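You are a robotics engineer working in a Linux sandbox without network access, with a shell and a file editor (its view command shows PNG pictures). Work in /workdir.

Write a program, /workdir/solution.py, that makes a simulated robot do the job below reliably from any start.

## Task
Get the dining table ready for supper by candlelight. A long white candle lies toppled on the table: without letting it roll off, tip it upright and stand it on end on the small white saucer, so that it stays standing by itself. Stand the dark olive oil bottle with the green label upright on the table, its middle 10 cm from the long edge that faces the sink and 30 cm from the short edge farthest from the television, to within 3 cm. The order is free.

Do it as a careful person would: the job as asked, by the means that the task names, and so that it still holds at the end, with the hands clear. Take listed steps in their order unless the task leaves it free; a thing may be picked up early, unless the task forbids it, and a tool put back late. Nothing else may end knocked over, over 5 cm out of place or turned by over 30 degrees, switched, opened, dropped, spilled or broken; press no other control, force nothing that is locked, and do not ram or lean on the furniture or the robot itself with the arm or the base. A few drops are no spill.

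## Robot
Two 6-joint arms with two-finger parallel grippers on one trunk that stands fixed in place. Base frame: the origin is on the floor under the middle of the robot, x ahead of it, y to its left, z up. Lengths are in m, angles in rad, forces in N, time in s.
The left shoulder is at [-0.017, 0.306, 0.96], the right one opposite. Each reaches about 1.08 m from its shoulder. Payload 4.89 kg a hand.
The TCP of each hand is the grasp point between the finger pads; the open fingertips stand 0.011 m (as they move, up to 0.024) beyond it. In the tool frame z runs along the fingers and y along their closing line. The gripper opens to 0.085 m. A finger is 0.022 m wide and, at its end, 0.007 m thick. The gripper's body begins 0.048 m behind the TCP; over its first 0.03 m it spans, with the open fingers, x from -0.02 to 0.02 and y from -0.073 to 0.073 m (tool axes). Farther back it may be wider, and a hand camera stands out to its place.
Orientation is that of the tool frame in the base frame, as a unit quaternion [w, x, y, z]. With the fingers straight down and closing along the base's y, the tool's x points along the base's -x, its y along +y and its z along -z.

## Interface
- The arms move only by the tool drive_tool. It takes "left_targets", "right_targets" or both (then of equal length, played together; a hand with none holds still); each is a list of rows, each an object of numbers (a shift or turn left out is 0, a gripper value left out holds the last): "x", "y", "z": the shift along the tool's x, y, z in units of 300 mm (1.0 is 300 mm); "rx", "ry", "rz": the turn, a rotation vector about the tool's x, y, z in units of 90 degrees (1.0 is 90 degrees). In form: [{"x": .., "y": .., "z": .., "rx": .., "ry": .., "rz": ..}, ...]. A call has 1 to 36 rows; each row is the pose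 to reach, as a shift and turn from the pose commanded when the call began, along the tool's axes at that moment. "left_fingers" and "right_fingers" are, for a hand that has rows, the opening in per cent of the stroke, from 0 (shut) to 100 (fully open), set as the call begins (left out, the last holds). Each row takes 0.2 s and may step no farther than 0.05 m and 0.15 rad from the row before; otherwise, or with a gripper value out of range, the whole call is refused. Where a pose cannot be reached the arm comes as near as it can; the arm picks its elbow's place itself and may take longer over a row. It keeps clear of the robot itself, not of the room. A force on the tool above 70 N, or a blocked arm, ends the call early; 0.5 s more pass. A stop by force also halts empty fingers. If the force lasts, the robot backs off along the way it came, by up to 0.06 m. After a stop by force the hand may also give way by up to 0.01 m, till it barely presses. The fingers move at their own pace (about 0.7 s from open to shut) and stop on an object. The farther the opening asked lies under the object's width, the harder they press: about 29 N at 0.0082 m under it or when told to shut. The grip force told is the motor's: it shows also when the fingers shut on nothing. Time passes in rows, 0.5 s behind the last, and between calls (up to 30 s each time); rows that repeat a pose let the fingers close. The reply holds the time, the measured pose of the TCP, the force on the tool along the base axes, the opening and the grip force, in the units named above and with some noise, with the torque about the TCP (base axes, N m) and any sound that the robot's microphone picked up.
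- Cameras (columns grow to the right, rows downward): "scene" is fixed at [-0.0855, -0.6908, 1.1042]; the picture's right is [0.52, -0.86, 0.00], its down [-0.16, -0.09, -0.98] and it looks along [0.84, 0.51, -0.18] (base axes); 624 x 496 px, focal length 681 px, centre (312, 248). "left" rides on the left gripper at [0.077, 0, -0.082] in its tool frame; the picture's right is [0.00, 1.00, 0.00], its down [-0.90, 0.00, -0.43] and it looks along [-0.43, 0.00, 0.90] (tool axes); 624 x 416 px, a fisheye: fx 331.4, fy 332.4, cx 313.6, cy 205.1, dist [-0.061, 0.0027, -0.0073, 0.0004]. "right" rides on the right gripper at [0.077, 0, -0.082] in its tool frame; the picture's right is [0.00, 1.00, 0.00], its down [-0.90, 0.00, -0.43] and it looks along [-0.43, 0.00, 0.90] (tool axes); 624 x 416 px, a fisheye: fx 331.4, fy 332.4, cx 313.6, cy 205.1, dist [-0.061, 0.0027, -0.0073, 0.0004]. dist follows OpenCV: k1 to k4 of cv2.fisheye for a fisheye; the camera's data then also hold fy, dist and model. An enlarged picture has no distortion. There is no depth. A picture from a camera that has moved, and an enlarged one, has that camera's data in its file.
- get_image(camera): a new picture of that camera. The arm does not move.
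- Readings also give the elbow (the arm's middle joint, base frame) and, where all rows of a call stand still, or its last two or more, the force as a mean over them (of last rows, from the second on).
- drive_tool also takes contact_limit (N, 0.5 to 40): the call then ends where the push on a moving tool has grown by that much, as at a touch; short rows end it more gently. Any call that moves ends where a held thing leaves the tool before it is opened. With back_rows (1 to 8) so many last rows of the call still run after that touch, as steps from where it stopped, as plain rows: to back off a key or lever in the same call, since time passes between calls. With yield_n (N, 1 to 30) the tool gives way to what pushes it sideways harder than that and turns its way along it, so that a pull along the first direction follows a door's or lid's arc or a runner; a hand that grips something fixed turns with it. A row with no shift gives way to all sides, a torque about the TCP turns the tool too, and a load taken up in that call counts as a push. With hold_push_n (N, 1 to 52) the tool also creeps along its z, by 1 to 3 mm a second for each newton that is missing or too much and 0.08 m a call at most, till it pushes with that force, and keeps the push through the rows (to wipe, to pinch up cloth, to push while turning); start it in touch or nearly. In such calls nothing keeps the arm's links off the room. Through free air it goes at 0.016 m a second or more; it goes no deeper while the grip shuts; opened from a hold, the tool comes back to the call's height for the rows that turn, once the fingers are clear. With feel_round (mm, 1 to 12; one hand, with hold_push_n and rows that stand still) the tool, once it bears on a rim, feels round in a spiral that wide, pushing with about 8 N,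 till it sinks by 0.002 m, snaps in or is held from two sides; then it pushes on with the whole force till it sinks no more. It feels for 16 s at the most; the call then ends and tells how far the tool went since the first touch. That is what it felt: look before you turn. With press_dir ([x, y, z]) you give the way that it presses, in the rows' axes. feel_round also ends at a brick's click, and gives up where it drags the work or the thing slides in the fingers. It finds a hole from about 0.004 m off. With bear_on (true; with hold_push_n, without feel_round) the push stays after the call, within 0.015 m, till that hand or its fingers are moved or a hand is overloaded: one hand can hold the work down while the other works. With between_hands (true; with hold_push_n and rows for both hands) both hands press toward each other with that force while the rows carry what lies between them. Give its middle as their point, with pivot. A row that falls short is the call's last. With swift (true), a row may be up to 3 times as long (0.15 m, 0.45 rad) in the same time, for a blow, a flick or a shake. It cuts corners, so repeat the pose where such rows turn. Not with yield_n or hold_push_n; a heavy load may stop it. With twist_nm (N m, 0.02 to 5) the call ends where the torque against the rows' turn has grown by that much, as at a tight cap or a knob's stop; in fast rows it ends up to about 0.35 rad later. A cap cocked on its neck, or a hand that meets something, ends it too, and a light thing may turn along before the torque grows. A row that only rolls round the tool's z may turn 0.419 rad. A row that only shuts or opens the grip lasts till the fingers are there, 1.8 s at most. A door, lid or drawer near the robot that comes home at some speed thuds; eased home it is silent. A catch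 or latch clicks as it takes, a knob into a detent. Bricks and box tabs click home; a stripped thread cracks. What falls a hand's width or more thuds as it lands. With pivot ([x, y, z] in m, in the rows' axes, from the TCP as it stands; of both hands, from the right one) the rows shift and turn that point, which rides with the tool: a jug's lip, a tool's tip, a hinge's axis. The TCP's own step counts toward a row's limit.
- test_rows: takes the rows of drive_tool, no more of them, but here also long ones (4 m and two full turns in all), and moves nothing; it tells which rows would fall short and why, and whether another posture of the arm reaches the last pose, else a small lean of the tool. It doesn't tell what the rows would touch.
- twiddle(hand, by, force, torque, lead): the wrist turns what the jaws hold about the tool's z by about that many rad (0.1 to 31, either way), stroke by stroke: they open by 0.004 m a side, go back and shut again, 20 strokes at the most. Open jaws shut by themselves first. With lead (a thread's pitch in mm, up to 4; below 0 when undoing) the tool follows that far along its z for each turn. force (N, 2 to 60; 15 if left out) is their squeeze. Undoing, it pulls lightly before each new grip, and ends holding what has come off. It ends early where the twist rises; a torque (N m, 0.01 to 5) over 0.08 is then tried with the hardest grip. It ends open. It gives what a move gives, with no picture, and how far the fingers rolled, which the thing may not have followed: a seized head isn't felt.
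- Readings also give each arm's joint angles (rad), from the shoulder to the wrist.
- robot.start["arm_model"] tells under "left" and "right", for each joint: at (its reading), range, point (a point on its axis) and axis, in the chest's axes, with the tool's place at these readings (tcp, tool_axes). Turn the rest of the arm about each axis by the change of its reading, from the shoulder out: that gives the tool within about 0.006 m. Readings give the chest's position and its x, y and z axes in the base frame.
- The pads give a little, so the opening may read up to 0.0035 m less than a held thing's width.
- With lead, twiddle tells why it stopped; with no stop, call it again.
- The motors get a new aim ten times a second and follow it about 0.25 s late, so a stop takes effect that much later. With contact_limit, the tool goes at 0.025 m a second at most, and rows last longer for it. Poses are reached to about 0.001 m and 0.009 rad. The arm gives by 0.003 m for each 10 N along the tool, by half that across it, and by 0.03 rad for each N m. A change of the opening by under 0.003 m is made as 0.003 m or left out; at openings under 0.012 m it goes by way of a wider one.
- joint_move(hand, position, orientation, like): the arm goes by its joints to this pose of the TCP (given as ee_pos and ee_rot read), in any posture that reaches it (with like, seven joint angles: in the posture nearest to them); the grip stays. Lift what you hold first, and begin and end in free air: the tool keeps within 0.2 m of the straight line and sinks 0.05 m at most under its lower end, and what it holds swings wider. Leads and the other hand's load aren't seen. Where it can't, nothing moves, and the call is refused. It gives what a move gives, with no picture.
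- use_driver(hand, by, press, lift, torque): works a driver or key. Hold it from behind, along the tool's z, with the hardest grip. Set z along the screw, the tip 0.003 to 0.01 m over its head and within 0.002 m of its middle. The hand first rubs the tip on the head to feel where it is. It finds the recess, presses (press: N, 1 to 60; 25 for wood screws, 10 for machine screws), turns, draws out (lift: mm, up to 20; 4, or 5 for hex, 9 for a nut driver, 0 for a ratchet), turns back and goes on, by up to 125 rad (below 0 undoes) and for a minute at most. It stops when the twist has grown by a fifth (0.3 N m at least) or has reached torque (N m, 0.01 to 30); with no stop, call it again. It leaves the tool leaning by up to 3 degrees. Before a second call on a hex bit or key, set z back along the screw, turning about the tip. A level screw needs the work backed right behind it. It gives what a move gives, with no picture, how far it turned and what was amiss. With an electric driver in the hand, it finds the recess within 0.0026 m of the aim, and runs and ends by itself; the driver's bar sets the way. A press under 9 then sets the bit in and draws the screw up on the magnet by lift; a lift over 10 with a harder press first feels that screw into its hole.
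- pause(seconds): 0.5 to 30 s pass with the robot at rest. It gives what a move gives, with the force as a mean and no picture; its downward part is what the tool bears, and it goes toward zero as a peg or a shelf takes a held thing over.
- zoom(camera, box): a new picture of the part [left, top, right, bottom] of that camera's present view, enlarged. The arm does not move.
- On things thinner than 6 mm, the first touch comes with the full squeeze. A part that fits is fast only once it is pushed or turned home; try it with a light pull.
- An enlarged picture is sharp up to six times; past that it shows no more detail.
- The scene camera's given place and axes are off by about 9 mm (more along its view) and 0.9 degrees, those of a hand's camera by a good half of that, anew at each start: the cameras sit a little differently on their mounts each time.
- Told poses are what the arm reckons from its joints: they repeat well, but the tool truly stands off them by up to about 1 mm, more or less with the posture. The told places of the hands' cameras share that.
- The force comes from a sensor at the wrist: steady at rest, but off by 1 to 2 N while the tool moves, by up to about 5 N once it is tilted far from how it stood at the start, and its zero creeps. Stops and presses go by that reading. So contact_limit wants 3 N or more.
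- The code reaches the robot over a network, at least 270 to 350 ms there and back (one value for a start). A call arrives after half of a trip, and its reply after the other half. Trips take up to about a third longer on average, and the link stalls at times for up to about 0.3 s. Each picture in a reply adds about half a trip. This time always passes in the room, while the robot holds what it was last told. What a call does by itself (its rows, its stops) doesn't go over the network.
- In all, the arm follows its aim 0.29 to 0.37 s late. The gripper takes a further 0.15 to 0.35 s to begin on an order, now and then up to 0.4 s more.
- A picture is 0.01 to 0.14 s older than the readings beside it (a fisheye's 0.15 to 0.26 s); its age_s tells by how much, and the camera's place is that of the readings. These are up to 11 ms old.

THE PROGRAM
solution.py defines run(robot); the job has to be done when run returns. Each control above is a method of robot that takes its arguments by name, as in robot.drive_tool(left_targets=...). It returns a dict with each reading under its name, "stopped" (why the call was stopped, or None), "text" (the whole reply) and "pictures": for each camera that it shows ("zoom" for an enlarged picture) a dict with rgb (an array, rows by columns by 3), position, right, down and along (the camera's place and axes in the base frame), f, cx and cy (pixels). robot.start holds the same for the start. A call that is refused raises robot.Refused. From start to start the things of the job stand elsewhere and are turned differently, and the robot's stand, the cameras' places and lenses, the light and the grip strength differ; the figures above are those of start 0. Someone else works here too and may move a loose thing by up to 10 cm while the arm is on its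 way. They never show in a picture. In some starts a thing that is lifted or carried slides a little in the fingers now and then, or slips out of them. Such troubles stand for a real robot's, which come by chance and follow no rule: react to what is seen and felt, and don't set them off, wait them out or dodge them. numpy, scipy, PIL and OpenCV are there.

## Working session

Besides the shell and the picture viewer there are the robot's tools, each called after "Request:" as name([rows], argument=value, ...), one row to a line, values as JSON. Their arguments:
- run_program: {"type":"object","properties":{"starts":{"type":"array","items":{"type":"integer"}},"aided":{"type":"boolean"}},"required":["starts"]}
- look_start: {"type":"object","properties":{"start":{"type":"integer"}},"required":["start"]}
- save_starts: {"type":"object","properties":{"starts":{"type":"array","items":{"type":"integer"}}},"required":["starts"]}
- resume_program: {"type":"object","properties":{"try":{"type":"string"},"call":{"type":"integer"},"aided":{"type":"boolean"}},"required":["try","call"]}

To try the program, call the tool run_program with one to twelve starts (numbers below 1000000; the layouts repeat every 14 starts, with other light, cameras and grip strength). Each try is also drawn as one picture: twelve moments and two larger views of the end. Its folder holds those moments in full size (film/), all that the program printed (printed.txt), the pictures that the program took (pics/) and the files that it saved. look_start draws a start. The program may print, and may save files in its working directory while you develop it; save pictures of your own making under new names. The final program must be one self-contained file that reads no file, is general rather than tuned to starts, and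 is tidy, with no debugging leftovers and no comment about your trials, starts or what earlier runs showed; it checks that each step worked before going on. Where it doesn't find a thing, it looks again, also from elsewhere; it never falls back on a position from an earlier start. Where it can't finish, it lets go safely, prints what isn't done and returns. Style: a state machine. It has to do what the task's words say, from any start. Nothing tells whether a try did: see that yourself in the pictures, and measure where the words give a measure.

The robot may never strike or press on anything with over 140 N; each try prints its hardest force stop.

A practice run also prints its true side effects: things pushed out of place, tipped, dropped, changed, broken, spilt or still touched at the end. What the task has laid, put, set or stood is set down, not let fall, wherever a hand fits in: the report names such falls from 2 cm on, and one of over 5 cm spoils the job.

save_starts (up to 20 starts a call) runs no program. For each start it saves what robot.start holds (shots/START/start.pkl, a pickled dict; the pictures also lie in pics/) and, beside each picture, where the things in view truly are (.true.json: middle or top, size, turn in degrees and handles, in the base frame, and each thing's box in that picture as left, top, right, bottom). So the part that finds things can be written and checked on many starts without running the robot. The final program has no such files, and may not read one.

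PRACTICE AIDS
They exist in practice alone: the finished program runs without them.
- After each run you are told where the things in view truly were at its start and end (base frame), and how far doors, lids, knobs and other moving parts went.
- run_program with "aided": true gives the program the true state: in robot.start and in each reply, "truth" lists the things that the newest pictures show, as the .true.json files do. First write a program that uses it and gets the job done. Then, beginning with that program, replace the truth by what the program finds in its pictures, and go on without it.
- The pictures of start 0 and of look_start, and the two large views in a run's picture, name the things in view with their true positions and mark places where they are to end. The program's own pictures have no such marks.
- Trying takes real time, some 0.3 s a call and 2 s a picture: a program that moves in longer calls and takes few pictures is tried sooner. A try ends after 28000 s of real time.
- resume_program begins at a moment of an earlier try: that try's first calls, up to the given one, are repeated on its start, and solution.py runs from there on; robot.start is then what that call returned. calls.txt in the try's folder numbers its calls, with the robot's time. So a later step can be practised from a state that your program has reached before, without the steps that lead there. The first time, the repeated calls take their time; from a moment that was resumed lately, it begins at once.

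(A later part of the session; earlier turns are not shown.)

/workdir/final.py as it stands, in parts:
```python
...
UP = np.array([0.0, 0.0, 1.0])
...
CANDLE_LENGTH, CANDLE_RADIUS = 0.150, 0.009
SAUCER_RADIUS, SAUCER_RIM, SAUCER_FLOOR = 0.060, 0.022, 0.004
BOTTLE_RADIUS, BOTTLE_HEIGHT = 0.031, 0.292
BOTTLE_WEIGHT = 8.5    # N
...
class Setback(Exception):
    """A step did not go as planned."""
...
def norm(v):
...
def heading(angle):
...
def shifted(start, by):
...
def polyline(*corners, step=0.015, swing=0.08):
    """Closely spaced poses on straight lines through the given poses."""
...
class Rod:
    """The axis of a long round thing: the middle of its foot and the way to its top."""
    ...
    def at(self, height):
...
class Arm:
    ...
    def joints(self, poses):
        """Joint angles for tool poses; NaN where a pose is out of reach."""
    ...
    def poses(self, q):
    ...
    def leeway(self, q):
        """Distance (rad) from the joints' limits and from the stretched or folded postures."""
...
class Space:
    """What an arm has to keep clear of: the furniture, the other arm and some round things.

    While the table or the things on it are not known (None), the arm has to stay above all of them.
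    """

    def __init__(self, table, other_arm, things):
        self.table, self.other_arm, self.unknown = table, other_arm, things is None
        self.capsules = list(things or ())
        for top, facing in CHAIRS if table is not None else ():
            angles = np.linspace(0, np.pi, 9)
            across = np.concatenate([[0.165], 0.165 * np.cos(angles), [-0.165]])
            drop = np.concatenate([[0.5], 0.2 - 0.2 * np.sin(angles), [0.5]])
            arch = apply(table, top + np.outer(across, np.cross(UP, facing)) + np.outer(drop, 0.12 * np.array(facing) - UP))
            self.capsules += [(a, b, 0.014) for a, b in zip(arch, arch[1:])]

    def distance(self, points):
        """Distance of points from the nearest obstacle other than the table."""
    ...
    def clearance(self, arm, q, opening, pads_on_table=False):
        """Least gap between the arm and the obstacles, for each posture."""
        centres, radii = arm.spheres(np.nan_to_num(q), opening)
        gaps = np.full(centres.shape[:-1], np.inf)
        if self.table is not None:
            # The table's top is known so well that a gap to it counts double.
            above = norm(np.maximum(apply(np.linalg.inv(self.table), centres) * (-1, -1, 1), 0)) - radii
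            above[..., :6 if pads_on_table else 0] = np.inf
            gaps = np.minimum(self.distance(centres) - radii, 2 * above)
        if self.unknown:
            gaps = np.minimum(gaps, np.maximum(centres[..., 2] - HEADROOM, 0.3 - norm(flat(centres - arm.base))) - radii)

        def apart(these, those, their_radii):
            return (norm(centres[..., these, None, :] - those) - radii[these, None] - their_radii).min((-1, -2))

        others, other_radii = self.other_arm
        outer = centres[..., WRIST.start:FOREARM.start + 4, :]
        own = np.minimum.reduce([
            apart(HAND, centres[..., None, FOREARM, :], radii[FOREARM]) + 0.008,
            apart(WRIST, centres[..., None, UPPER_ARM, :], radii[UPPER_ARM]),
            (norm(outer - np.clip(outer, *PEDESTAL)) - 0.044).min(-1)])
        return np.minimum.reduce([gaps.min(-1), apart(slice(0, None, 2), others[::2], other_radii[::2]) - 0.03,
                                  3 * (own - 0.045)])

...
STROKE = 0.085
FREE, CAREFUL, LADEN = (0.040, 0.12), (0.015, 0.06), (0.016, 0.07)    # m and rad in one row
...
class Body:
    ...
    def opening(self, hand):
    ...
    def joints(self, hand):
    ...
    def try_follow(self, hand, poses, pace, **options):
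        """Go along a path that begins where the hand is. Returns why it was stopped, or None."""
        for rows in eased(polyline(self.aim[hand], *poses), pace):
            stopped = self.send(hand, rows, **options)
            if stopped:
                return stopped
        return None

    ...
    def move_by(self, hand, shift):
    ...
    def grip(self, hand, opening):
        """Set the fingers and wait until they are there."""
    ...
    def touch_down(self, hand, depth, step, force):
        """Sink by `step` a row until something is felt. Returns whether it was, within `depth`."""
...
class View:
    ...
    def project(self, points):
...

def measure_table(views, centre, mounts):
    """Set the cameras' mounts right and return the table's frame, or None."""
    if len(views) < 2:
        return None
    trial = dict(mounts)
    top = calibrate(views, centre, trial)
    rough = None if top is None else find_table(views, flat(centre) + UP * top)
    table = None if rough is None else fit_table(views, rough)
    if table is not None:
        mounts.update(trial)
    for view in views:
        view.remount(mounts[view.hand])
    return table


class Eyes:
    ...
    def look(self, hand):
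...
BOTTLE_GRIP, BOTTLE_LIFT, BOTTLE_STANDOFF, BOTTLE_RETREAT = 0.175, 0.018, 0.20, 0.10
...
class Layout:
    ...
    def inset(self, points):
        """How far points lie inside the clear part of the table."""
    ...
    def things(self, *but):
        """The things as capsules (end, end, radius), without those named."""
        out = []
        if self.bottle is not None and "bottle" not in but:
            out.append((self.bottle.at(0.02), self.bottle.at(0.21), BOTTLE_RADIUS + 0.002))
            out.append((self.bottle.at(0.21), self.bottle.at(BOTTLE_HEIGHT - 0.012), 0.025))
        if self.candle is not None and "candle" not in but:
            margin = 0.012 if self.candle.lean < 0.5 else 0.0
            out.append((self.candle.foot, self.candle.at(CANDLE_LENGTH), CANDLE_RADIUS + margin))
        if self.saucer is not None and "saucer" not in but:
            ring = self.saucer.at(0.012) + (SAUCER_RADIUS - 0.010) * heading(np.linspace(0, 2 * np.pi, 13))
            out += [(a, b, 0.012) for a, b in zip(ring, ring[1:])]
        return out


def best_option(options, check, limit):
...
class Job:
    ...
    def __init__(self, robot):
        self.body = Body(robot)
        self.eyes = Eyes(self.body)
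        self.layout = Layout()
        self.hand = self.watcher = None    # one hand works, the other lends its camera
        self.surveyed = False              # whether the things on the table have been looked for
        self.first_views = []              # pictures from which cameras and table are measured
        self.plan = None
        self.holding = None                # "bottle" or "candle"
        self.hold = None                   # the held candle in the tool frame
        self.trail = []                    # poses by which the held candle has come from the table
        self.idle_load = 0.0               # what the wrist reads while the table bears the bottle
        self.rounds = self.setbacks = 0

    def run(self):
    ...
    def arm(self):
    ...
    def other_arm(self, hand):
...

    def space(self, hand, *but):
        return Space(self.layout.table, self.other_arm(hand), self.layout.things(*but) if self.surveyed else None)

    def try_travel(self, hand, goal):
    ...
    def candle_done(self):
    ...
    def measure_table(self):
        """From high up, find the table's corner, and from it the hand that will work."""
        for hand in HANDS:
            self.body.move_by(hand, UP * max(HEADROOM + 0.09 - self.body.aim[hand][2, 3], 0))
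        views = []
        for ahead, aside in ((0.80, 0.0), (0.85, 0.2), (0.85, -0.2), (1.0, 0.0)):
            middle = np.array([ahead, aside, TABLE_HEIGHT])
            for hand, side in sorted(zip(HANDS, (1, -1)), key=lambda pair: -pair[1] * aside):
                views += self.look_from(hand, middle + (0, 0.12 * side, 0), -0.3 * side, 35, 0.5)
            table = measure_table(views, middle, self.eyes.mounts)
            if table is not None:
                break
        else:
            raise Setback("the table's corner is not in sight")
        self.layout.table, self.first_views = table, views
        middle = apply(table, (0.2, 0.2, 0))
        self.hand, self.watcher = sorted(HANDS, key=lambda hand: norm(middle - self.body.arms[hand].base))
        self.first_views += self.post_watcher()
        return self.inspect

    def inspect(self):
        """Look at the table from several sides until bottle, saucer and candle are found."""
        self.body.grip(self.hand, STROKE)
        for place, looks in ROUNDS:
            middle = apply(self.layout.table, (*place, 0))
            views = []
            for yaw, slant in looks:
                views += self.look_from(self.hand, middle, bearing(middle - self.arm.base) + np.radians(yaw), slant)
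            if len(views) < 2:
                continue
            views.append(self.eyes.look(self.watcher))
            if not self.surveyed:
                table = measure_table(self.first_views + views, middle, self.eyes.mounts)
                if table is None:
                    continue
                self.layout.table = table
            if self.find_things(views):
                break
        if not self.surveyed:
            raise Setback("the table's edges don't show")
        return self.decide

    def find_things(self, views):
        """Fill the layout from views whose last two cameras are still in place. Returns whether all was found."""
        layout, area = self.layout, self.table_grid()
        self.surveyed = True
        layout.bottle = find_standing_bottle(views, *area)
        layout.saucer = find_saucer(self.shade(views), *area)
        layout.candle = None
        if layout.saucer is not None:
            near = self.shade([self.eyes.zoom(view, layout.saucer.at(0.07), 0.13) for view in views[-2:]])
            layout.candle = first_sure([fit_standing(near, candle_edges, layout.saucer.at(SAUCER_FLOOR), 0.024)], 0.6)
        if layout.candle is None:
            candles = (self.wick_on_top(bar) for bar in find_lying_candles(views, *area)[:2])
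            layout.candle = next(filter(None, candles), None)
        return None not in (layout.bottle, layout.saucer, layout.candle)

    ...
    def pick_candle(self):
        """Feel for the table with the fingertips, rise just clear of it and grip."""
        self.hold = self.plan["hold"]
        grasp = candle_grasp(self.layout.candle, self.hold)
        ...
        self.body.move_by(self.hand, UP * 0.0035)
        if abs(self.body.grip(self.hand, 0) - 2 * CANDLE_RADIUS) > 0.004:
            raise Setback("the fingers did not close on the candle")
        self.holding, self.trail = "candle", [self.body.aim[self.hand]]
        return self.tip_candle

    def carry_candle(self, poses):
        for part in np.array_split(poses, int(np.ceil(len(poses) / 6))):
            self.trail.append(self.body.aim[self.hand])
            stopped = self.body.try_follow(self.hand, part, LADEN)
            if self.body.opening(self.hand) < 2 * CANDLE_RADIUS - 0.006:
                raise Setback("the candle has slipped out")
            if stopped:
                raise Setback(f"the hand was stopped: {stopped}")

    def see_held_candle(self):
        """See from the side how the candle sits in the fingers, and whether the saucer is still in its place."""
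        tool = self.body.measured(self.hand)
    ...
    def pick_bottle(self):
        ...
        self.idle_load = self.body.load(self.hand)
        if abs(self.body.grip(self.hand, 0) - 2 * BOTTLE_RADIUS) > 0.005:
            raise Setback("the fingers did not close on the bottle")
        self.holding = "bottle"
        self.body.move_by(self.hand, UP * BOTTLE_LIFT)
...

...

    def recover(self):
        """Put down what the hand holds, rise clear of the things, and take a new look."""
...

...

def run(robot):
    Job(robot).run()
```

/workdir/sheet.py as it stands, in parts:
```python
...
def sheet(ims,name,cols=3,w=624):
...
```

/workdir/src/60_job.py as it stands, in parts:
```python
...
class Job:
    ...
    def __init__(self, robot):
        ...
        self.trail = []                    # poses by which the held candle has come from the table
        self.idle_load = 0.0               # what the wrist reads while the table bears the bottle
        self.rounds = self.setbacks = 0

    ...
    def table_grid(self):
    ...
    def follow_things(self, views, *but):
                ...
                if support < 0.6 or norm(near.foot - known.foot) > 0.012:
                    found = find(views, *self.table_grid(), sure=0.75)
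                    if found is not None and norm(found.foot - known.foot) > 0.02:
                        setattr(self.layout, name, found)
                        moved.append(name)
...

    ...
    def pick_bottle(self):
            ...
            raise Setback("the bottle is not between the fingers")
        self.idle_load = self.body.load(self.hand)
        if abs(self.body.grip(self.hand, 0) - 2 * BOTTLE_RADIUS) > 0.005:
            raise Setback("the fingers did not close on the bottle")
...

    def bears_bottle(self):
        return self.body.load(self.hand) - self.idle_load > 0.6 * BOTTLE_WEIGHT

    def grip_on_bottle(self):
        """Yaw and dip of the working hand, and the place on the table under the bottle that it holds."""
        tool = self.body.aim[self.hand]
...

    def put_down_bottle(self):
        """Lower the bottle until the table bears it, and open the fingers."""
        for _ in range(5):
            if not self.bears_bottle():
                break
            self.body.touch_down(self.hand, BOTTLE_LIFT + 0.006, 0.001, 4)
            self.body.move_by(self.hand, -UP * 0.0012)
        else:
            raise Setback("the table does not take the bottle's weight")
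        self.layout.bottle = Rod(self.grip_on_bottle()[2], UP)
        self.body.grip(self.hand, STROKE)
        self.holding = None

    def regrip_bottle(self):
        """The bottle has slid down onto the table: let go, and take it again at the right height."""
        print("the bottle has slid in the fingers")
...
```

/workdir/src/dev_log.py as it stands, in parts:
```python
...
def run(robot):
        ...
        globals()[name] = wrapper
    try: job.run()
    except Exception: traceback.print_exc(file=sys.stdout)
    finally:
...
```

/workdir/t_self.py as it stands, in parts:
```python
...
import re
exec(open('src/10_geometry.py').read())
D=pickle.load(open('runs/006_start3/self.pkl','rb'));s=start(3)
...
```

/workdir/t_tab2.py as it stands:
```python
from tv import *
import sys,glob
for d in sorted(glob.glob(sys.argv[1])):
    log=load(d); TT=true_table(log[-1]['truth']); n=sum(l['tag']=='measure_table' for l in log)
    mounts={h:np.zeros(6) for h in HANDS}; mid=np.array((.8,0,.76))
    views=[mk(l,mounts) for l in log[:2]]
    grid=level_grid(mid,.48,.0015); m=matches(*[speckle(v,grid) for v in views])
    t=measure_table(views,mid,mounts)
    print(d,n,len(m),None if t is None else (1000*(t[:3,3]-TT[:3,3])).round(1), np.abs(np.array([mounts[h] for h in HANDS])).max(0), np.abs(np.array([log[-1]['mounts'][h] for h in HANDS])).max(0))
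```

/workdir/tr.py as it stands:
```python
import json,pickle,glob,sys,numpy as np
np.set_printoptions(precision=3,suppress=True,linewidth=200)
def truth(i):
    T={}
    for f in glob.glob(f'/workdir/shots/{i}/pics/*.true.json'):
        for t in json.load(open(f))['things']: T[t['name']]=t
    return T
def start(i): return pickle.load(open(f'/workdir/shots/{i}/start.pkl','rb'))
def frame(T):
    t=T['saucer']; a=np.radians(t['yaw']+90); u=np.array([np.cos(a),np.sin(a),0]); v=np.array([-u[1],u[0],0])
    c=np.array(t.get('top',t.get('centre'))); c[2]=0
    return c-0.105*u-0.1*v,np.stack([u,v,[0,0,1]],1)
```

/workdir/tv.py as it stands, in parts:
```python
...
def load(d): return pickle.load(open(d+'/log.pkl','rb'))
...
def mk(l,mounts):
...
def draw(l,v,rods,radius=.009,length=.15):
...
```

Request:
run_program(starts=[37,42,43,44,45,46,47,48,49,50,51,52], aided=true)

```text
start 37: the program ran to its end; ended at 331 s after 157 calls; force stops 0; side effects: none; picture: runs/010_start37/film.png
truly, at the start (base frame, m): candle middle [0.728, -0.346, 0.769], turned -135.0 degrees; saucer top [0.622, -0.297, 0.764], turned -135.0 degrees; olive oil bottle middle [0.881, -0.278, 0.905], turned -12.0 degrees; dining table top [1.28, -0.445, 0.76], turned -135.0 degrees
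truly, at the end (base frame, m): candle middle [0.622, -0.297, 0.839], turned -134.0 degrees; saucer top [0.622, -0.297, 0.764], turned -135.0 degrees; olive oil bottle middle [0.755, -0.441, 0.904], turned -16.0 degrees; dining table top [1.28, -0.445, 0.76], turned -135.0 degrees; olive oil bottle lid middle [0.755, -0.441, 1.043], turned -16.0 degrees; saucer middle [0.622, -0.297, 0.771], turned -135.0 degrees

start 42: the program ran to its end; ended at 340 s after 161 calls; force stops 0; side effects: none; picture: runs/010_start42/film.png
truly, at the start (base frame, m): candle middle [0.728, -0.417, 0.769], turned -135.0 degrees; saucer top [0.622, -0.368, 0.764], turned -135.0 degrees; olive oil bottle middle [1.031, -0.165, 0.905], turned -114.0 degrees; dining table top [1.28, -0.516, 0.76], turned -135.0 degrees; saucer middle [0.622, -0.368, 0.771], turned -135.0 degrees
truly, at the end (base frame, m): candle middle [0.622, -0.369, 0.839], turned -46.0 degrees; saucer top [0.622, -0.368, 0.764], turned -135.0 degrees; olive oil bottle middle [0.758, -0.514, 0.904], turned -114.0 degrees; dining table top [1.28, -0.516, 0.76], turned -135.0 degrees; olive oil bottle lid middle [0.758, -0.514, 1.043], turned -114.0 degrees; saucer middle [0.622, -0.368, 0.771], turned -135.0 degrees
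truly, parts that move: remote volume down button slides from 0 (shut) to 2 (open) mm: -0 at the start, -0 to -0 on the way, -0 at the end; remote volume up button slides from 0 (shut) to 2 (open) mm: -0 at the start, -0 to -0 on the way, -0 at the end

start 43: the program ran to its end; ended at 246 s after 118 calls; force stops 0; side effects: none; picture: runs/010_start43/film.png
truly, at the start (base frame, m): candle middle [0.81, 0.22, 0.769], turned -90.0 degrees; saucer top [0.7, 0.18, 0.764], turned -90.0 degrees; olive oil bottle middle [0.782, 0.412, 0.905], turned 65.0 degrees; olive oil bottle lid middle [0.782, 0.412, 1.044], turned 65.0 degrees
truly, at the end (base frame, m): candle middle [0.7, 0.179, 0.839], turned -103.0 degrees; saucer top [0.7, 0.18, 0.764], turned -90.0 degrees; olive oil bottle middle [0.898, 0.175, 0.904], turned 15.0 degrees; dining table top [1.27, 0.54, 0.76], turned -90.0 degrees; olive oil bottle lid middle [0.898, 0.175, 1.043], turned 15.0 degrees; saucer middle [0.7, 0.18, 0.771], turned -90.0 degrees

start 44: the program ran to its end; ended at 255 s after 119 calls; force stops 0; side effects: none; picture: runs/010_start44/film.png
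truly, at the start (base frame, m): candle middle [0.728, -0.346, 0.769], turned -135.0 degrees; saucer top [0.622, -0.297, 0.764], turned -135.0 degrees; olive oil bottle middle [0.92, -0.136, 0.905], turned 81.0 degrees; dining table top [1.28, -0.445, 0.76], turned -135.0 degrees; olive oil bottle lid middle [0.92, -0.136, 1.044], turned 81.0 degrees; saucer middle [0.622, -0.297, 0.771], turned -135.0 degrees
truly, at the end (base frame, m): candle middle [0.622, -0.298, 0.839], turned 180.0 degrees; saucer top [0.622, -0.297, 0.764], turned -135.0 degrees; olive oil bottle middle [0.76, -0.441, 0.904], turned 81.0 degrees; dining table top [1.28, -0.445, 0.76], turned -135.0 degrees; olive oil bottle lid middle [0.76, -0.441, 1.043], turned 81.0 degrees; saucer middle [0.622, -0.297, 0.771], turned -135.0 degrees

start 45: the program ran to its end; ended at 237 s after 118 calls; force stops 0; side effects: none; picture: runs/010_start45/film.png
truly, at the start (base frame, m): candle middle [0.81, 0.27, 0.769], turned -90.0 degrees; saucer top [0.7, 0.23, 0.764], turned -90.0 degrees; olive oil bottle middle [0.852, 0.473, 0.905], turned -119.0 degrees; dining table top [1.27, 0.59, 0.76], turned -90.0 degrees; olive oil bottle lid middle [0.852, 0.473, 1.044], turned -119.0 degrees; woven place mat middle [0.785, 0.62, 0.761], its own corners [[0.61, 0.885, 0.761], [0.61, 0.355, 0.761], [0.96, 0.355, 0.761], [0.96, 0.885, 0.761]], 100% lying open
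truly, at the end (base frame, m): candle middle [0.7, 0.231, 0.839], turned -7.0 degrees; saucer top [0.7, 0.23, 0.764], turned -90.0 degrees; olive oil bottle middle [0.897, 0.226, 0.904], turned -178.0 degrees; dining table top [1.27, 0.59, 0.76], turned -90.0 degrees; olive oil bottle lid middle [0.897, 0.226, 1.043], turned -178.0 degrees; saucer middle [0.7, 0.23, 0.771], turned -90.0 degrees

start 46: the program ran to its end; ended at 270 s after 131 calls; force stops 0; side effects: none; picture: runs/010_start46/film.png
truly, at the start (base frame, m): candle middle [0.81, 0.22, 0.769], turned -90.0 degrees; saucer top [0.7, 0.18, 0.764], turned -90.0 degrees; olive oil bottle middle [0.776, 0.506, 0.905], turned -51.0 degrees; dining table top [1.27, 0.54, 0.76], turned -90.0 degrees; olive oil bottle lid middle [0.776, 0.506, 1.044], turned -51.0 degrees
truly, at the end (base frame, m): candle middle [0.699, 0.18, 0.839], turned -152.0 degrees; saucer top [0.7, 0.18, 0.764], turned -90.0 degrees; olive oil bottle middle [0.896, 0.176, 0.904], turned -131.0 degrees; olive oil bottle lid middle [0.896, 0.176, 1.043], turned -131.0 degrees; saucer middle [0.7, 0.18, 0.771], turned -90.0 degrees

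start 47: the program ran to its end; ended at 253 s after 125 calls; force stops 0; side effects: none; picture: runs/010_start47/film.png
truly, at the start (base frame, m): candle middle [0.81, 0.32, 0.769], turned -90.0 degrees; saucer top [0.7, 0.28, 0.764], turned -90.0 degrees; olive oil bottle middle [0.854, 0.458, 0.905], turned -148.0 degrees; dining table top [1.27, 0.64, 0.76], turned -90.0 degrees; olive oil bottle lid middle [0.854, 0.461, 1.045], turned -148.0 degrees; saucer middle [0.7, 0.28, 0.771], turned -90.0 degrees
truly, at the end (base frame, m): candle middle [0.7, 0.279, 0.839], turned -84.0 degrees; saucer top [0.7, 0.28, 0.764], turned -90.0 degrees; olive oil bottle middle [0.898, 0.276, 0.904], turned -172.0 degrees; dining table top [1.27, 0.64, 0.76], turned -90.0 degrees; olive oil bottle lid middle [0.898, 0.276, 1.043], turned -172.0 degrees; saucer middle [0.7, 0.28, 0.771], turned -90.0 degrees

start 48: the program ran to its end; ended at 241 s after 119 calls; force stops 0; side effects: none; picture: runs/010_start48/film.png
truly, at the start (base frame, m): candle middle [0.764, -0.311, 0.769], turned -135.0 degrees; saucer top [0.658, -0.262, 0.764], turned -135.0 degrees; olive oil bottle middle [0.965, -0.159, 0.905], turned -38.0 degrees; dining table top [1.315, -0.41, 0.76], turned -135.0 degrees; saucer middle [0.658, -0.262, 0.771], turned -135.0 degrees
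truly, at the end (base frame, m): candle middle [0.658, -0.261, 0.839], turned 65.0 degrees; saucer top [0.658, -0.262, 0.764], turned -135.0 degrees; olive oil bottle middle [0.796, -0.406, 0.904], turned -38.0 degrees; dining table top [1.315, -0.41, 0.76], turned -135.0 degrees; olive oil bottle lid middle [0.796, -0.406, 1.043], turned -38.0 degrees; saucer middle [0.658, -0.262, 0.771], turned -135.0 degrees

start 49: the program ran to its end; ended at 249 s after 119 calls; force stops 0; side effects: none; picture: runs/010_start49/film.png
truly, at the start (base frame, m): candle middle [0.728, -0.346, 0.769], turned -135.0 degrees; saucer top [0.622, -0.297, 0.764], turned -135.0 degrees; olive oil bottle middle [0.924, -0.21, 0.905], turned 178.0 degrees; dining table top [1.28, -0.445, 0.76], turned -135.0 degrees; saucer middle [0.622, -0.297, 0.771], turned -135.0 degrees
truly, at the end (base frame, m): candle middle [0.622, -0.297, 0.839], turned 49.0 degrees; saucer top [0.622, -0.297, 0.764], turned -135.0 degrees; olive oil bottle middle [0.757, -0.442, 0.904], turned 179.0 degrees; dining table top [1.28, -0.445, 0.76], turned -135.0 degrees; olive oil bottle lid middle [0.757, -0.442, 1.043], turned 179.0 degrees; saucer middle [0.622, -0.297, 0.771], turned -135.0 degrees

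start 50: the program ran to its end; ended at 257 s after 128 calls; force stops 0; side effects: none; picture: runs/010_start50/film.png
truly, at the start (base frame, m): candle middle [0.81, 0.27, 0.769], turned -90.0 degrees; saucer top [0.7, 0.23, 0.764], turned -90.0 degrees; olive oil bottle middle [0.849, 0.489, 0.905], turned 31.0 degrees
truly, at the end (base frame, m): candle middle [0.699, 0.23, 0.839], turned 152.0 degrees; saucer top [0.7, 0.23, 0.764], turned -90.0 degrees; olive oil bottle middle [0.897, 0.226, 0.904], turned -28.0 degrees; dining table top [1.27, 0.59, 0.76], turned -90.0 degrees; olive oil bottle lid middle [0.897, 0.226, 1.043], turned -28.0 degrees; saucer middle [0.7, 0.23, 0.771], turned -90.0 degrees

start 51: the program ran to its end; ended at 258 s after 126 calls; force stops 0; side effects: none; picture: runs/010_start51/film.png
truly, at the start (base frame, m): candle middle [0.728, -0.346, 0.769], turned -135.0 degrees; saucer top [0.622, -0.297, 0.764], turned -135.0 degrees; olive oil bottle middle [0.881, -0.278, 0.905], turned -12.0 degrees; saucer middle [0.622, -0.297, 0.771], turned -135.0 degrees
truly, at the end (base frame, m): candle middle [0.622, -0.297, 0.839], turned -160.0 degrees; saucer top [0.622, -0.297, 0.764], turned -135.0 degrees; olive oil bottle middle [0.756, -0.441, 0.904], turned -21.0 degrees; dining table top [1.28, -0.445, 0.76], turned -135.0 degrees; olive oil bottle lid middle [0.756, -0.441, 1.043], turned -21.0 degrees; saucer middle [0.622, -0.297, 0.771], turned -135.0 degrees

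start 52: the program ran to its end; ended at 238 s after 115 calls; force stops 0; side effects: none; picture: runs/010_start52/film.png
truly, at the start (base frame, m): candle middle [0.81, 0.22, 0.769], turned -90.0 degrees; saucer top [0.7, 0.18, 0.764], turned -90.0 degrees; olive oil bottle middle [0.839, 0.378, 0.905], turned 31.0 degrees; dining table top [1.27, 0.54, 0.76], turned -90.0 degrees; olive oil bottle lid middle [0.839, 0.379, 1.045], turned 31.0 degrees
truly, at the end (base frame, m): candle middle [0.701, 0.18, 0.839], turned 8.0 degrees; saucer top [0.7, 0.18, 0.764], turned -90.0 degrees; olive oil bottle middle [0.895, 0.176, 0.904], turned -9.0 degrees; dining table top [1.27, 0.54, 0.76], turned -90.0 degrees; olive oil bottle lid middle [0.895, 0.176, 1.043], turned -9.0 degrees; saucer middle [0.7, 0.18, 0.771], turned -90.0 degrees
```

```bash
cd /workdir; cat > rep.sh <<'E'
#!/bin/bash
for d in runs/$1_start*; do o=$(grep -v -E "^      (fit|wick|plan)|^[0-9]+ [a-z_]+ pics|^Done|^saucer in" $d/out.txt | cut -c1-200); echo "== $d wick $(grep wick_sign $d/out.txt | awk '{print $2}' | tr '\n' ' ') $o"; done
E
chmod +x rep.sh; ./rep.sh 010; grep -v "^      " runs/010_start42/out.txt | cut -c1-150;  grep -v "^      " runs/010_start37/out.txt | cut -c1-150; python moved.py 'runs/010*' | sed "s/('wrapped sweet', '[a-z_]*', \[[^]]*\]),\? \?//g" | grep -v '\[\]'
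```

```text
== runs/010_start37 wick -0.31  reach_bottle: the saucer has been moved
reach_bottle: the saucer has been moved
== runs/010_start42 wick -0.36  carry_bottle: the saucer has been moved
== runs/010_start43 wick -0.28  
== runs/010_start44 wick -0.31  
== runs/010_start45 wick -0.24  
== runs/010_start46 wick -0.27  
== runs/010_start47 wick -0.23  the bottle has slid in the fingers
== runs/010_start48 wick -0.38  
== runs/010_start49 wick -0.28  
== runs/010_start50 wick -0.31  the bottle has slid in the fingers
== runs/010_start51 wick -0.3  the bottle has slid in the fingers
== runs/010_start52 wick -0.3  
20 measure_table pics 0-3 b None [1.031, -0.165, 0.905] t0 c None [0.728, -0.417, 0.769] t0 s None [0.622, -0.368, 0.771] t0 w0.0852 F[-0.9, 0.0, 0.5]
44 inspect pics 3-12 b [-3  1  3] t0 c [-1  1  2] t0 s [-1  1  2] t0 w0.0852 F[0.2, 0.4, 1.2]
44 decide pics 12-12 b [-3  1  3] t0 c [-1  1  2] t0 s [-1  1  2] t0 w0.0852 F[0.2, 0.4, 1.2]
79 reach_candle pics 12-18 b [-3  1  3] t0 c [-1  1  2] t0 s [-1  1  2] t0 w0.046 F[-1.7, 1.2, 1.6]
91 pick_candle pics 18-18 b [-3  1  3] t0 c [0 0 0] t1 s [-1  1  2] t0 w0.0179 F[-1.8, 1.4, 1.3]
107 tip_candle pics 18-18 b [-3  1  3] t0 c [0 0 0] t90 s [-1  1  2] t0 w0.0179 F[0.3, 0.7, 0.3]
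112 bring_candle pics 18-24 b [-3  1  3] t0 c [-1  1  0] t90 s [-1  1  2] t0 w0.0179 F[0.8, 0.8, 0.5]
134 stand_candle pics 24-27 b [-3  1  3] t0 c [0 1 9] t90 s [-1  1  2] t0 w0.0464 F[0.1, 1.5, 1.0]
159 inspect pics 27-34 b [-3  1  3] t0 c [-1  1  2] t90 s [-1  1  2] t0 w0.0852 F[-0.1, 0.5, 1.1]
159 decide pics 34-34 b [-3  1  3] t0 c [-1  1  2] t90 s [-1  1  2] t0 w0.0852 F[-0.1, 0.5, 1.1]
179 reach_bottle pics 34-40 b [-3 -1  3] t0 c [-1  1  2] t90 s [-1  1  2] t0 w0.0852 F[-3.2, 2.7, 1.8]
188 pick_bottle pics 40-41 b [-3 -2  3] t0 c [-1  1  2] t90 s [-1  1  2] t0 w0.0616 F[-3.6, 2.2, -6.4]
204 carry_bottle pics 41-44 b [-4 -2  3] t0 c [-1  1  2] t90 s [ 63 -28   2] t0 w0.0616 F[-2.6, 3.1, -6.8]
carry_bottle: the saucer has been moved
223 recover pics 44-46 b [-2 -1  3] t1 c [-1  1  2] t90 s [ 63 -28   2] t0 w0.0852 F[-2.9, 2.9, 1.7]
248 inspect pics 46-53 b [-1  2  3] t1 c [-1  1  2] t90 s [-1  1  2] t0 w0.0852 F[0.2, 0.7, 1.1]
248 decide pics 53-53 b [-1  2  3] t1 c [-1  1  2] t90 s [-1  1  2] t0 w0.0852 F[0.2, 0.7, 1.1]
268 reach_bottle pics 53-59 b [-2  0  3] t1 c [-1  1  2] t90 s [-1  1  2] t0 w0.0852 F[-2.6, 2.3, 1.5]
278 pick_bottle pics 59-60 b [-3 -1  3] t1 c [-1  1  2] t90 s [-1  1  2] t0 w0.0616 F[-2.7, 2.7, -7.0]
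292 carry_bottle pics 60-62 b [-3 -1  3] t1 c [-1  1  2] t90 s [-1  1  2] t0 w0.0616 F[-3.0, 2.6, -6.2]
310 set_bottle pics 62-62 b [-4 -2  2] t0 c [-1  1  2] t90 s [-1  1  2] t0 w0.0852 F[-2.8, 3.1, 1.2]
337 inspect pics 62-69 b [-1  2  2] t0 c [-1  1  2] t90 s [-1  1  2] t0 w0.0852 F[0.5, 0.7, 0.0]
337 decide pics 69-69 b [-1  2  2] t0 c [-1  1  2] t90 s [-1  1  2] t0 w0.0852 F[0.5, 0.7, 0.0]
Done: standing the candle on the saucer
Done: standing the bottle in its place
saucer in table frame [0.1004 0.1041 0.0126] yaw -44.8 top 0.7584
20 measure_table pics 0-3 b None [0.881, -0.278, 0.905] t1 c None [0.728, -0.346, 0.769] t0 s None w0.0851 F[-0.8, 0.1, -0.1]
43 inspect pics 3-12 b [-1  0  2] t1 c [0 0 1] t0 s [0 0 1] t0 w0.0851 F[-1.4, 0.0, 0.1]
43 decide pics 12-12 b [-1  0  2] t1 c [0 0 1] t0 s [0 0 1] t0 w0.0851 F[-1.4, 0.0, 0.1]
79 reach_candle pics 12-18 b [-1  0  2] t1 c [-1  0  1] t0 s [0 0 1] t0 w0.0459 F[-0.7, 1.3, 1.0]
90 pick_candle pics 18-18 b [-1  0  2] t1 c [0 1 0] t1 s [0 0 1] t0 w0.0182 F[-0.3, 1.3, 1.0]
106 tip_candle pics 18-18 b [-1  0  2] t1 c [0 1 0] t90 s [0 0 1] t0 w0.0182 F[-2.6, 0.2, -1.5]
112 bring_candle pics 18-24 b [-1  0  2] t1 c [0 0 0] t90 s [0 0 1] t0 w0.0175 F[-2.7, 0.3, -1.4]
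134 stand_candle pics 24-27 b [-1  0  2] t1 c [0 0 9] t90 s [0 0 1] t0 w0.0465 F[-1.6, -0.4, -1.7]
159 inspect pics 27-34 b [-1  0  2] t1 c [ 0 -1  1] t90 s [0 0 1] t0 w0.0851 F[-0.6, -0.1, 0.9]
159 decide pics 34-34 b [-1  0  2] t1 c [ 0 -1  1] t90 s [0 0 1] t0 w0.0851 F[-0.6, -0.1, 0.9]
166 reach_bottle pics 34-36 b [-1  0  2] t1 c [ 0 -1  1] t90 s [ 67 -19   1] t0 w0.0851 F[-0.3, 1.7, 0.9]
reach_bottle: the saucer has been moved
171 recover pics 36-38 b [-1  0  2] t1 c [ 0 -1  1] t90 s [ 67 -19   1] t0 w0.0851 F[0.0, 1.1, 0.0]
196 inspect pics 38-45 b [-1  0  2] t1 c [ 0 -1  1] t90 s [0 0 1] t0 w0.0851 F[0.3, 0.2, -1.0]
196 decide pics 45-45 b [-1  0  2] t1 c [ 0 -1  1] t90 s [0 0 1] t0 w0.0851 F[0.3, 0.2, -1.0]
203 reach_bottle pics 45-47 b [-1  0  2] t1 c [ 0 -1  1] t90 s [ 68 -19   1] t0 w0.0851 F[-0.2, 1.1, 1.6]
reach_bottle: the saucer has been moved
208 recover pics 47-49 b [-1  0  2] t1 c [ 0 -1  1] t90 s [ 68 -19   1] t0 w0.0851 F[0.1, 0.7, 0.2]
233 inspect pics 49-56 b [-1  0  2] t1 c [ 0 -1  1] t90 s [0 0 1] t0 w0.0851 F[-0.6, -0.1, -0.5]
233 decide pics 56-56 b [-1  0  2] t1 c [ 0 -1  1] t90 s [0 0 1] t0 w0.0851 F[-0.6, -0.1, -0.5]
253 reach_bottle pics 56-62 b [-2 -2  2] t1 c [ 0 -1  1] t90 s [0 0 1] t0 w0.0851 F[-0.4, 0.8, 1.1]
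263 pick_bottle pics 62-63 b [-2 -1  4] t1 c [ 0 -1  1] t90 s [0 0 1] t0 w0.0607 F[-0.6, 1.6, -8.0]
278 carry_bottle pics 63-65 b [-1  0  3] t1 c [ 0 -1  1] t90 s [0 0 1] t0 w0.0601 F[-0.7, 1.3, -8.0]
301 set_bottle pics 65-65 b [-4  0  1] t0 c [ 0 -1  1] t90 s [0 0 1] t0 w0.0851 F[-0.6, 1.5, 0.4]
328 inspect pics 65-72 b [0 1 1] t0 c [ 0 -1  1] t90 s [0 0 1] t0 w0.0851 F[-0.4, -0.2, 0.8]
328 decide pics 72-72 b [0 1 1] t0 c [ 0 -1  1] t90 s [0 0 1] t0 w0.0851 F[-0.4, -0.2, 0.8]
Done: standing the candle on the saucer
Done: standing the bottle in its place
saucer in table frame [0.1019 0.1043 0.0121] yaw -44.82 top 0.7589
runs/010_start42 [('olive oil bottle', 'recover', [0.001, 0.001, -0.017]), ] 
```

```bash
cd /workdir; python - <<'E'
from tv import *
ims=[]
for d,ks in (('runs/010_start37',(34,35)),('runs/010_start42',(41,43))):
    log=load(d)
    for k in ks:
        l=log[k]; v=mk(l,l['mounts']); c=np.array(l['truth']['saucer']['centre']); p=np.clip(v.project(c).astype(int),(90,60),(534,356))
        im=draw(l,v,[]); ims.append(im); ims.append(cv2.resize(im[p[1]-60:p[1]+60,p[0]-90:p[0]+90],None,fx=4,fy=4,interpolation=cv2.INTER_CUBIC))
sheet(ims,'pics/t.png',cols=4,w=460)
E
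```

```text
(no output)
```

View /workdir/pics/t.png

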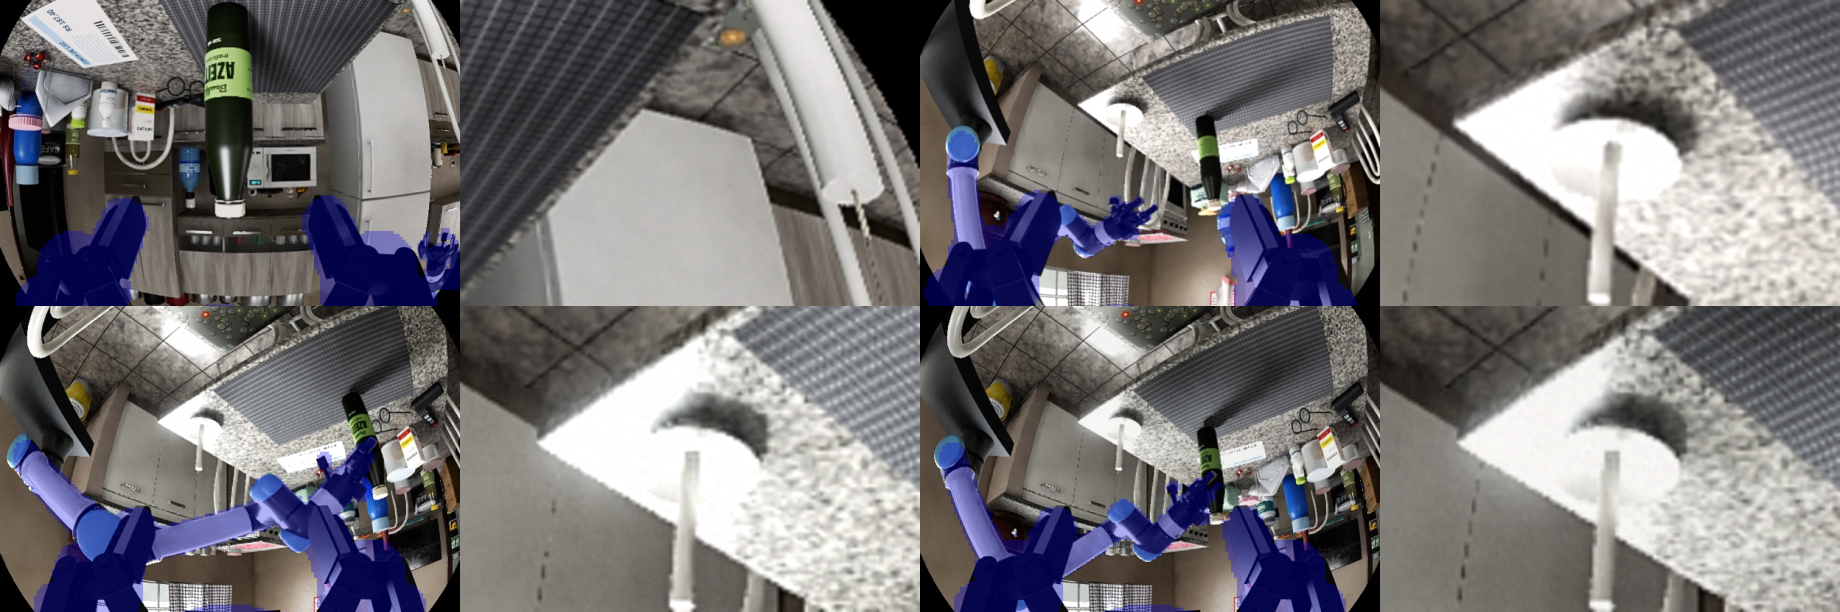

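```bash
cd /workdir; for s in 47 50 51; do grep -v "^      " runs/010_start$s/out.txt | grep -E "bottle" | cut -c1-150 | sed 's/ c \[.* w/ w/'; done; python - <<'E'
from tv import *
import glob
for d in sorted(glob.glob('runs/009*')+glob.glob('runs/010*')):
    log=load(d); ls=[l for l in log if l['tag']=='carry_bottle']
    if ls:
        r=ls[0]['readings']; h='left' if r['left_width']<.07 else 'right'
        print(d[5:],r[h+'_gripper_force'],r[h+'_width'],'slid' if 'slid' in open(d+'/out.txt').read() else '',end=' | ')
E
```

```text
170 reach_bottle pics 34-40 b [-3  0  3] t1 w0.0853 F[-0.7, 1.2, -1.2]
180 pick_bottle pics 40-41 b [ -3   0 -14] t1 w0.0605 F[0.2, 1.6, 1.0]
the bottle has slid in the fingers
187 regrip_bottle pics 41-41 b [-2  3  3] t1 w0.0853 F[-0.7, 2.2, -0.4]
197 pick_bottle pics 41-42 b [-2  1  1] t1 w0.0598 F[-0.3, 1.8, -8.5]
211 carry_bottle pics 42-44 b [-1  2  0] t1 w0.0598 F[-0.1, 0.7, -9.3]
227 set_bottle pics 44-44 b [-1  0  2] t0 w0.0853 F[0.6, 0.4, -0.6]
Done: standing the bottle in its place
170 reach_bottle pics 34-40 b [-1 -1  2] t0 w0.0851 F[1.0, 2.6, -3.7]
179 pick_bottle pics 40-41 b [-2 -1  3] t0 w0.0612 F[1.3, 3.0, -11.7]
195 carry_bottle pics 41-43 b [-1  1  3] t0 w0.0612 F[-2.0, 2.7, -8.1]
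the bottle has slid in the fingers
202 regrip_bottle pics 43-43 b [-1  1  1] t0 w0.0851 F[-2.2, 2.8, 0.3]
211 pick_bottle pics 43-44 b [-1  0  1] t0 w0.0612 F[-2.1, 2.9, -7.7]
216 carry_bottle pics 44-45 b [-1  0  1] t0 w0.0612 F[-1.9, 2.8, -7.3]
233 set_bottle pics 45-45 b [-1  0  1] t0 w0.0851 F[-1.5, 2.0, 0.8]
Done: standing the bottle in its place
172 reach_bottle pics 34-40 b [-2 -2  1] t1 w0.0852 F[1.0, -1.4, 0.7]
181 pick_bottle pics 40-41 b [ -2  -2 -12] t1 w0.0608 F[1.3, -1.6, -1.8]
the bottle has slid in the fingers
188 regrip_bottle pics 41-41 b [-2 -1  1] t1 w0.0852 F[0.9, -1.4, 0.4]
197 pick_bottle pics 41-42 b [-1 -1  3] t1 w0.0608 F[1.1, -1.0, -7.4]
211 carry_bottle pics 42-44 b [-2 -1  3] t1 w0.0608 F[0.7, -1.3, -7.3]
229 set_bottle pics 44-44 b [-4 -1  0] t0 w0.0852 F[1.1, -1.5, 0.3]
Done: standing the bottle in its place
009_start30 23.7 0.0617  | 009_start31 21.3 0.0612  | 009_start32 34.8 0.0608  | 009_start33 39.5 0.0595 slid | 009_start34 39.8 0.0612  | 009_start35 41.9 0.0598  | 009_start36 44.4 0.0612  | 009_start38 22.3 0.0612  | 009_start39 41.7 0.0609  | 009_start40 26.4 0.06  | 009_start41 42.4 0.0612  | 010_start37 42.4 0.0607  | 010_start42 33.6 0.0616  | 010_start43 39.0 0.0597  | 010_start44 41.4 0.0616  | 010_start45 24.8 0.0608  | 010_start46 41.2 0.0608  | 010_start47 26.7 0.0598 slid | 010_start48 22.6 0.0612  | 010_start49 43.0 0.0596  | 010_start50 43.3 0.0612 slid | 010_start51 22.7 0.0608 slid | 010_start52 41.7 0.0612  | 
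```

```bash
cd /workdir; grep -h "tip_candle\|bring_candle" runs/009*/out.txt runs/010*/out.txt | sed 's/.* c \(\[[^]]*\] t[0-9]*\).*/\1/' | tr '\n' ';'; python - <<'E'
p='src/60_job.py'; s=open(p).read()
s=s.replace('''        self.idle_load = 0.0               # what the wrist reads while the table bears the bottle
''','''        self.full_load = 0.0               # what the wrist last read with the bottle's weight on it
''')
s=s.replace('''                    found = find(views, *self.table_grid(), sure=0.75)
                    if found is not None and norm(found.foot - known.foot) > 0.02:
''','''                    found = find(views, *self.table_grid(), sure=np.clip(support + 0.3, 0.75, 0.9))
                    if found is not None and norm(found.foot - known.foot) > 0.02 and self.layout.inset(found.foot) > 0.06:
''')
s=s.replace('''        self.idle_load = self.body.load(self.hand)
''','''        self.full_load = self.body.load(self.hand) + BOTTLE_WEIGHT
''')
s=s.replace('''    def bears_bottle(self):
        return self.body.load(self.hand) - self.idle_load > 0.6 * BOTTLE_WEIGHT
''','''    def bears_bottle(self):
        """Whether the weight is still there. The wrist's zero shifts as the hand turns, so only a sudden loss counts."""
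        before, self.full_load = self.full_load, self.body.load(self.hand)
        return before - self.full_load < 0.5 * BOTTLE_WEIGHT
''')
a=s.index('    def put_down_bottle('); b=s.index('    def regrip_bottle(')
s=s[:a]+'''    def put_down_bottle(self):
        """Lower the bottle until the table is felt to take its weight, and open the fingers."""
        lowest = self.layout.top + BOTTLE_GRIP - 0.008
        for _ in range(4):
            before = self.body.load(self.hand)
            if not self.body.touch_down(self.hand, self.body.aim[self.hand][2, 3] - lowest, 0.001, 4):
                break
            self.body.try_follow(self.hand, [shifted(self.body.aim[self.hand], -UP * 0.0012)], CAREFUL)
            if before - self.body.load(self.hand) > 3:
                break
        self.layout.bottle = Rod(self.grip_on_bottle()[2], UP)
        self.body.grip(self.hand, STROKE)
        self.holding = None

'''+s[b:]
open(p,'w').write(s)
E
```

```text
[1 0 1] t90;[0 0 0] t90;[0 1 1] t90;[1 0 2] t90;[0 0 0] t90;[ 0  0 -1] t90;[0 0 0] t90;[1 0 3] t90;[1 0 2] t90;[0 0 2] t90;[1 0 4] t90;[ 1 -1  1] t90;[ 0  0 -1] t90;[0 0 0] t90;[0 0 0] t90;[2 0 3] t90;[ 0 -1 -1] t91;[0 0 0] t90;[ 0  0 -1] t90;[0 0 1] t90;[0 0 0] t90;[0 0 2] t90;[0 1 0] t90;[0 0 0] t90;[0 0 0] t90;[-1  1  0] t90;[0 0 0] t90;[1 0 2] t90;[ 1 -1  0] t90;[0 1 0] t90;[0 0 0] t90;[0 1 0] t90;[0 0 0] t90;[1 0 2] t90;[1 0 1] t90;[1 1 0] t90;[1 0 2] t90;[ 0 -1 -1] t90;[-1  0  0] t90;[-1  0 -1] t90;[0 1 0] t90;[0 0 0] t90;[ 0 -1  1] t90;[0 0 0] t91;[-1  0 -1] t90;[ 2 -1  0] t89;[1 0 1] t90;
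```

```bash
cd /workdir; python - <<'E'
p='src/10_geometry.py'; s=open(p).read()
s=s.replace('''    While the table or the things on it are not known (None), the arm has to stay above all of them.
    """

    def __init__(self, table, other_arm, things):
        self.table, self.other_arm, self.unknown = table, other_arm, things is None
        self.capsules = list(things or ())
''','''    With `stay_high` it keeps above all that could stand on or round the table, which need not be known yet.
    """

    def __init__(self, table, other_arm, things, stay_high=False):
        self.table, self.other_arm, self.capsules, self.stay_high = table, other_arm, list(things), stay_high
''').replace("if self.unknown:","if self.stay_high:")
open(p,'w').write(s)

p='src/50_plans.py'; s=open(p).read()
s=s.replace('''            out += [(a, b, 0.012) for a, b in zip(ring, ring[1:])]
''','''            out += [(a, b, 0.012) for a, b in zip(ring, ring[1:])]
            if self.candle is None:    # if it has been overlooked, it may be standing here
                out.append((self.saucer.foot, self.saucer.at(CANDLE_LENGTH), 0.025))
''')
open(p,'w').write(s)

p='src/30_vision.py'; s=open(p).read()
s=s.replace("def measure_table(","def locate_table(")
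open(p,'w').write(s)

p='src/60_job.py'; s=open(p).read()
s=s.replace("= measure_table(","= locate_table(")
s=s.replace('''        self.surveyed = False              # whether the things on the table have been looked for
        self.first_views = []              # pictures from which cameras and table are measured
''','''        self.surveyed = False              # whether the layout is up to date
        self.first_views = []              # pictures kept until cameras and table are measured exactly
''')
s=s.replace('''    def space(self, hand, *but):
        return Space(self.layout.table, self.other_arm(hand), self.layout.things(*but) if self.surveyed else None)
''','''    def space(self, hand):
        return Space(self.layout.table, self.other_arm(hand), self.layout.things(), stay_high=not self.surveyed)
''')
s=s.replace('''            if not self.surveyed:
                table = locate_table(self.first_views + views, middle, self.eyes.mounts)
                if table is None:
                    continue
                self.layout.table = table
            if self.find_things(views):
                break
        if not self.surveyed:
            raise Setback("the table's edges don't show")
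''','''            if self.first_views:
                table = locate_table(self.first_views + views, middle, self.eyes.mounts)
                if table is None:
                    continue
                self.layout.table, self.first_views = table, []
            if self.find_things(views):
                break
        if not self.surveyed:
            raise Setback("there is no good view of the table")
''')
s=s.replace("layout.saucer.at(SAUCER_FLOOR), 0.024)], 0.6)","layout.saucer.at(SAUCER_FLOOR), 0.024)], 0.5)")
s=s.replace('''        self.holding, self.trail = "candle", [self.body.aim[self.hand]]
''','''        self.holding, self.trail = "candle", []
''')
s=s.replace('''            self.trail.append(self.body.aim[self.hand])
            stopped =''','''            stopped =''')
s=s.replace('''                raise Setback(f"the hand was stopped: {stopped}")

    def see_held_candle''','''                raise Setback(f"the hand was stopped: {stopped}")
            self.trail += list(part)

    def see_held_candle''')
a=s.index('    def recover('); b=s.index('def run(robot)')
s=s[:a]+'''    def put_down_candle(self):
        """Lay the candle back where it was taken from, if it is still in the fingers, and open them."""
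        if self.body.opening(self.hand) > CANDLE_RADIUS:
            if self.trail:
                self.body.try_follow(self.hand, self.trail[::-1], LADEN)
            self.body.touch_down(self.hand, 0.034, 0.001, 4)
        self.body.grip(self.hand, self.plan["opening"])
        self.holding = None

    def recover(self):
        """Put down what the hand holds, rise clear of the things, and take a new look."""
        if self.hand is None:
            return self.measure_table if self.setbacks < 3 else None
        if self.holding == "bottle":
            self.put_down_bottle()
        elif self.holding == "candle":
            self.put_down_candle()
        here = self.body.aim[self.hand]
        heights = [height for height in np.arange(0.04, self.layout.top + 0.38 - here[2, 3], 0.04)
                   if self.arm.leeway(self.arm.joints(polyline(here, shifted(here, UP * height)))).min() > 0.03]
        self.surveyed = False
        self.body.move_by(self.hand, UP * max(heights, default=0))
        return self.inspect


'''+s[b:]
s=s.replace('''        if abs(self.body.grip(self.hand, 0) - 2 * CANDLE_RADIUS) > 0.004:
''','''        if abs(self.body.grip(self.hand, 0) - 2 * CANDLE_RADIUS) > 0.004:
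            self.body.grip(self.hand, self.plan["opening"])
''')
s=s.replace('''        if abs(self.body.grip(self.hand, 0) - 2 * BOTTLE_RADIUS) > 0.005:
''','''        if abs(self.body.grip(self.hand, 0) - 2 * BOTTLE_RADIUS) > 0.005:
            self.body.grip(self.hand, STROKE)
''')
open(p,'w').write(s)

p='src/dev_log.py'; s=open(p).read()
s=s.replace("    try: job.run()\n","    if 'inject' in globals(): inject(job, spy)\n    try: job.run()\n")
open(p,'w').write(s)
E
sed -i 's/measure_table/locate_table/g' t_tab2.py t_tab3.py; sed -i "s/=='locate_table'/=='measure_table'/" t_tab2.py t_tab3.py
cat > src/dev_inject.py <<'E'


def inject(job, spy):
    """dev only: fakes a moved thing by spoiling the belief, or drops the candle, to practise the recovery"""
    rng = np.random.default_rng(int(abs(spy.start['left_ee_pos'][0] * 1e4 + spy.start['right_ee_pos'][1] * 3e4)) + SEED)
    kinds = list(KINDS); kind = kinds[rng.integers(len(kinds))]; print('INJECT', kind); done = []
    decide, carry = job.decide, job.carry_candle
    def offset(rod, r):
        for _ in range(99):
            d = heading(rng.uniform(0, 6.28)) * rng.uniform(0.03, 0.10)
            L = job.layout
            pts = rod.at(np.linspace(0, .15, 6)) + d
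            if L.inset(pts).min() > r + .02 and Space(L.table, None, L.things(kind)).distance(pts + UP * .005).min() > r + .012: break
        print('INJECT offset', d.round(3)); return Rod(rod.foot + d, rod.axis)
    def g():
        L = job.layout
        if not done and kind in ('candle', 'saucer', 'bottle') and (kind != 'bottle' or job.candle_done()):
            done.append(1); setattr(L, kind, offset(getattr(L, kind), dict(candle=.01, saucer=.06, bottle=.031)[kind]))
        return decide()
    g.__name__ = 'decide'; job.decide = g
    if kind == 'drop':
        def c(poses):
            if len(poses) > 5 and not done:
                done.append(1); n = rng.integers(2, 15); print('INJECT drop at', n); carry(poses[:n])
                job.body.grip(job.hand, .04); job.body.grip(job.hand, 0); return carry(poses[n:])
            return carry(poses)
        job.carry_candle = c
    if kind == 'giveback':
        bring = job.bring_candle
        def b():
            if not done: done.append(1); bring(); raise Setback('test')
            return bring()
        b.__name__ = 'bring_candle'; job.bring_candle = b
E
cat > build.sh <<'E'
#!/bin/bash
cd /workdir; cat src/[1-9]0_*.py > final.py
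if [ "$1" = dev ]; then cat final.py src/dev_log.py > solution.py; else cp final.py solution.py; fi
if [ -n "$2" ]; then cat src/dev_inject.py >> solution.py; echo "KINDS='$2'.split(','); SEED=${3:-0}" >> solution.py; fi
python -m pyflakes final.py 2>/dev/null; python -c "import solution" && wc -l final.py
E
./build.sh dev candle,saucer,bottle,drop,giveback
```

```text
1497 final.py
```

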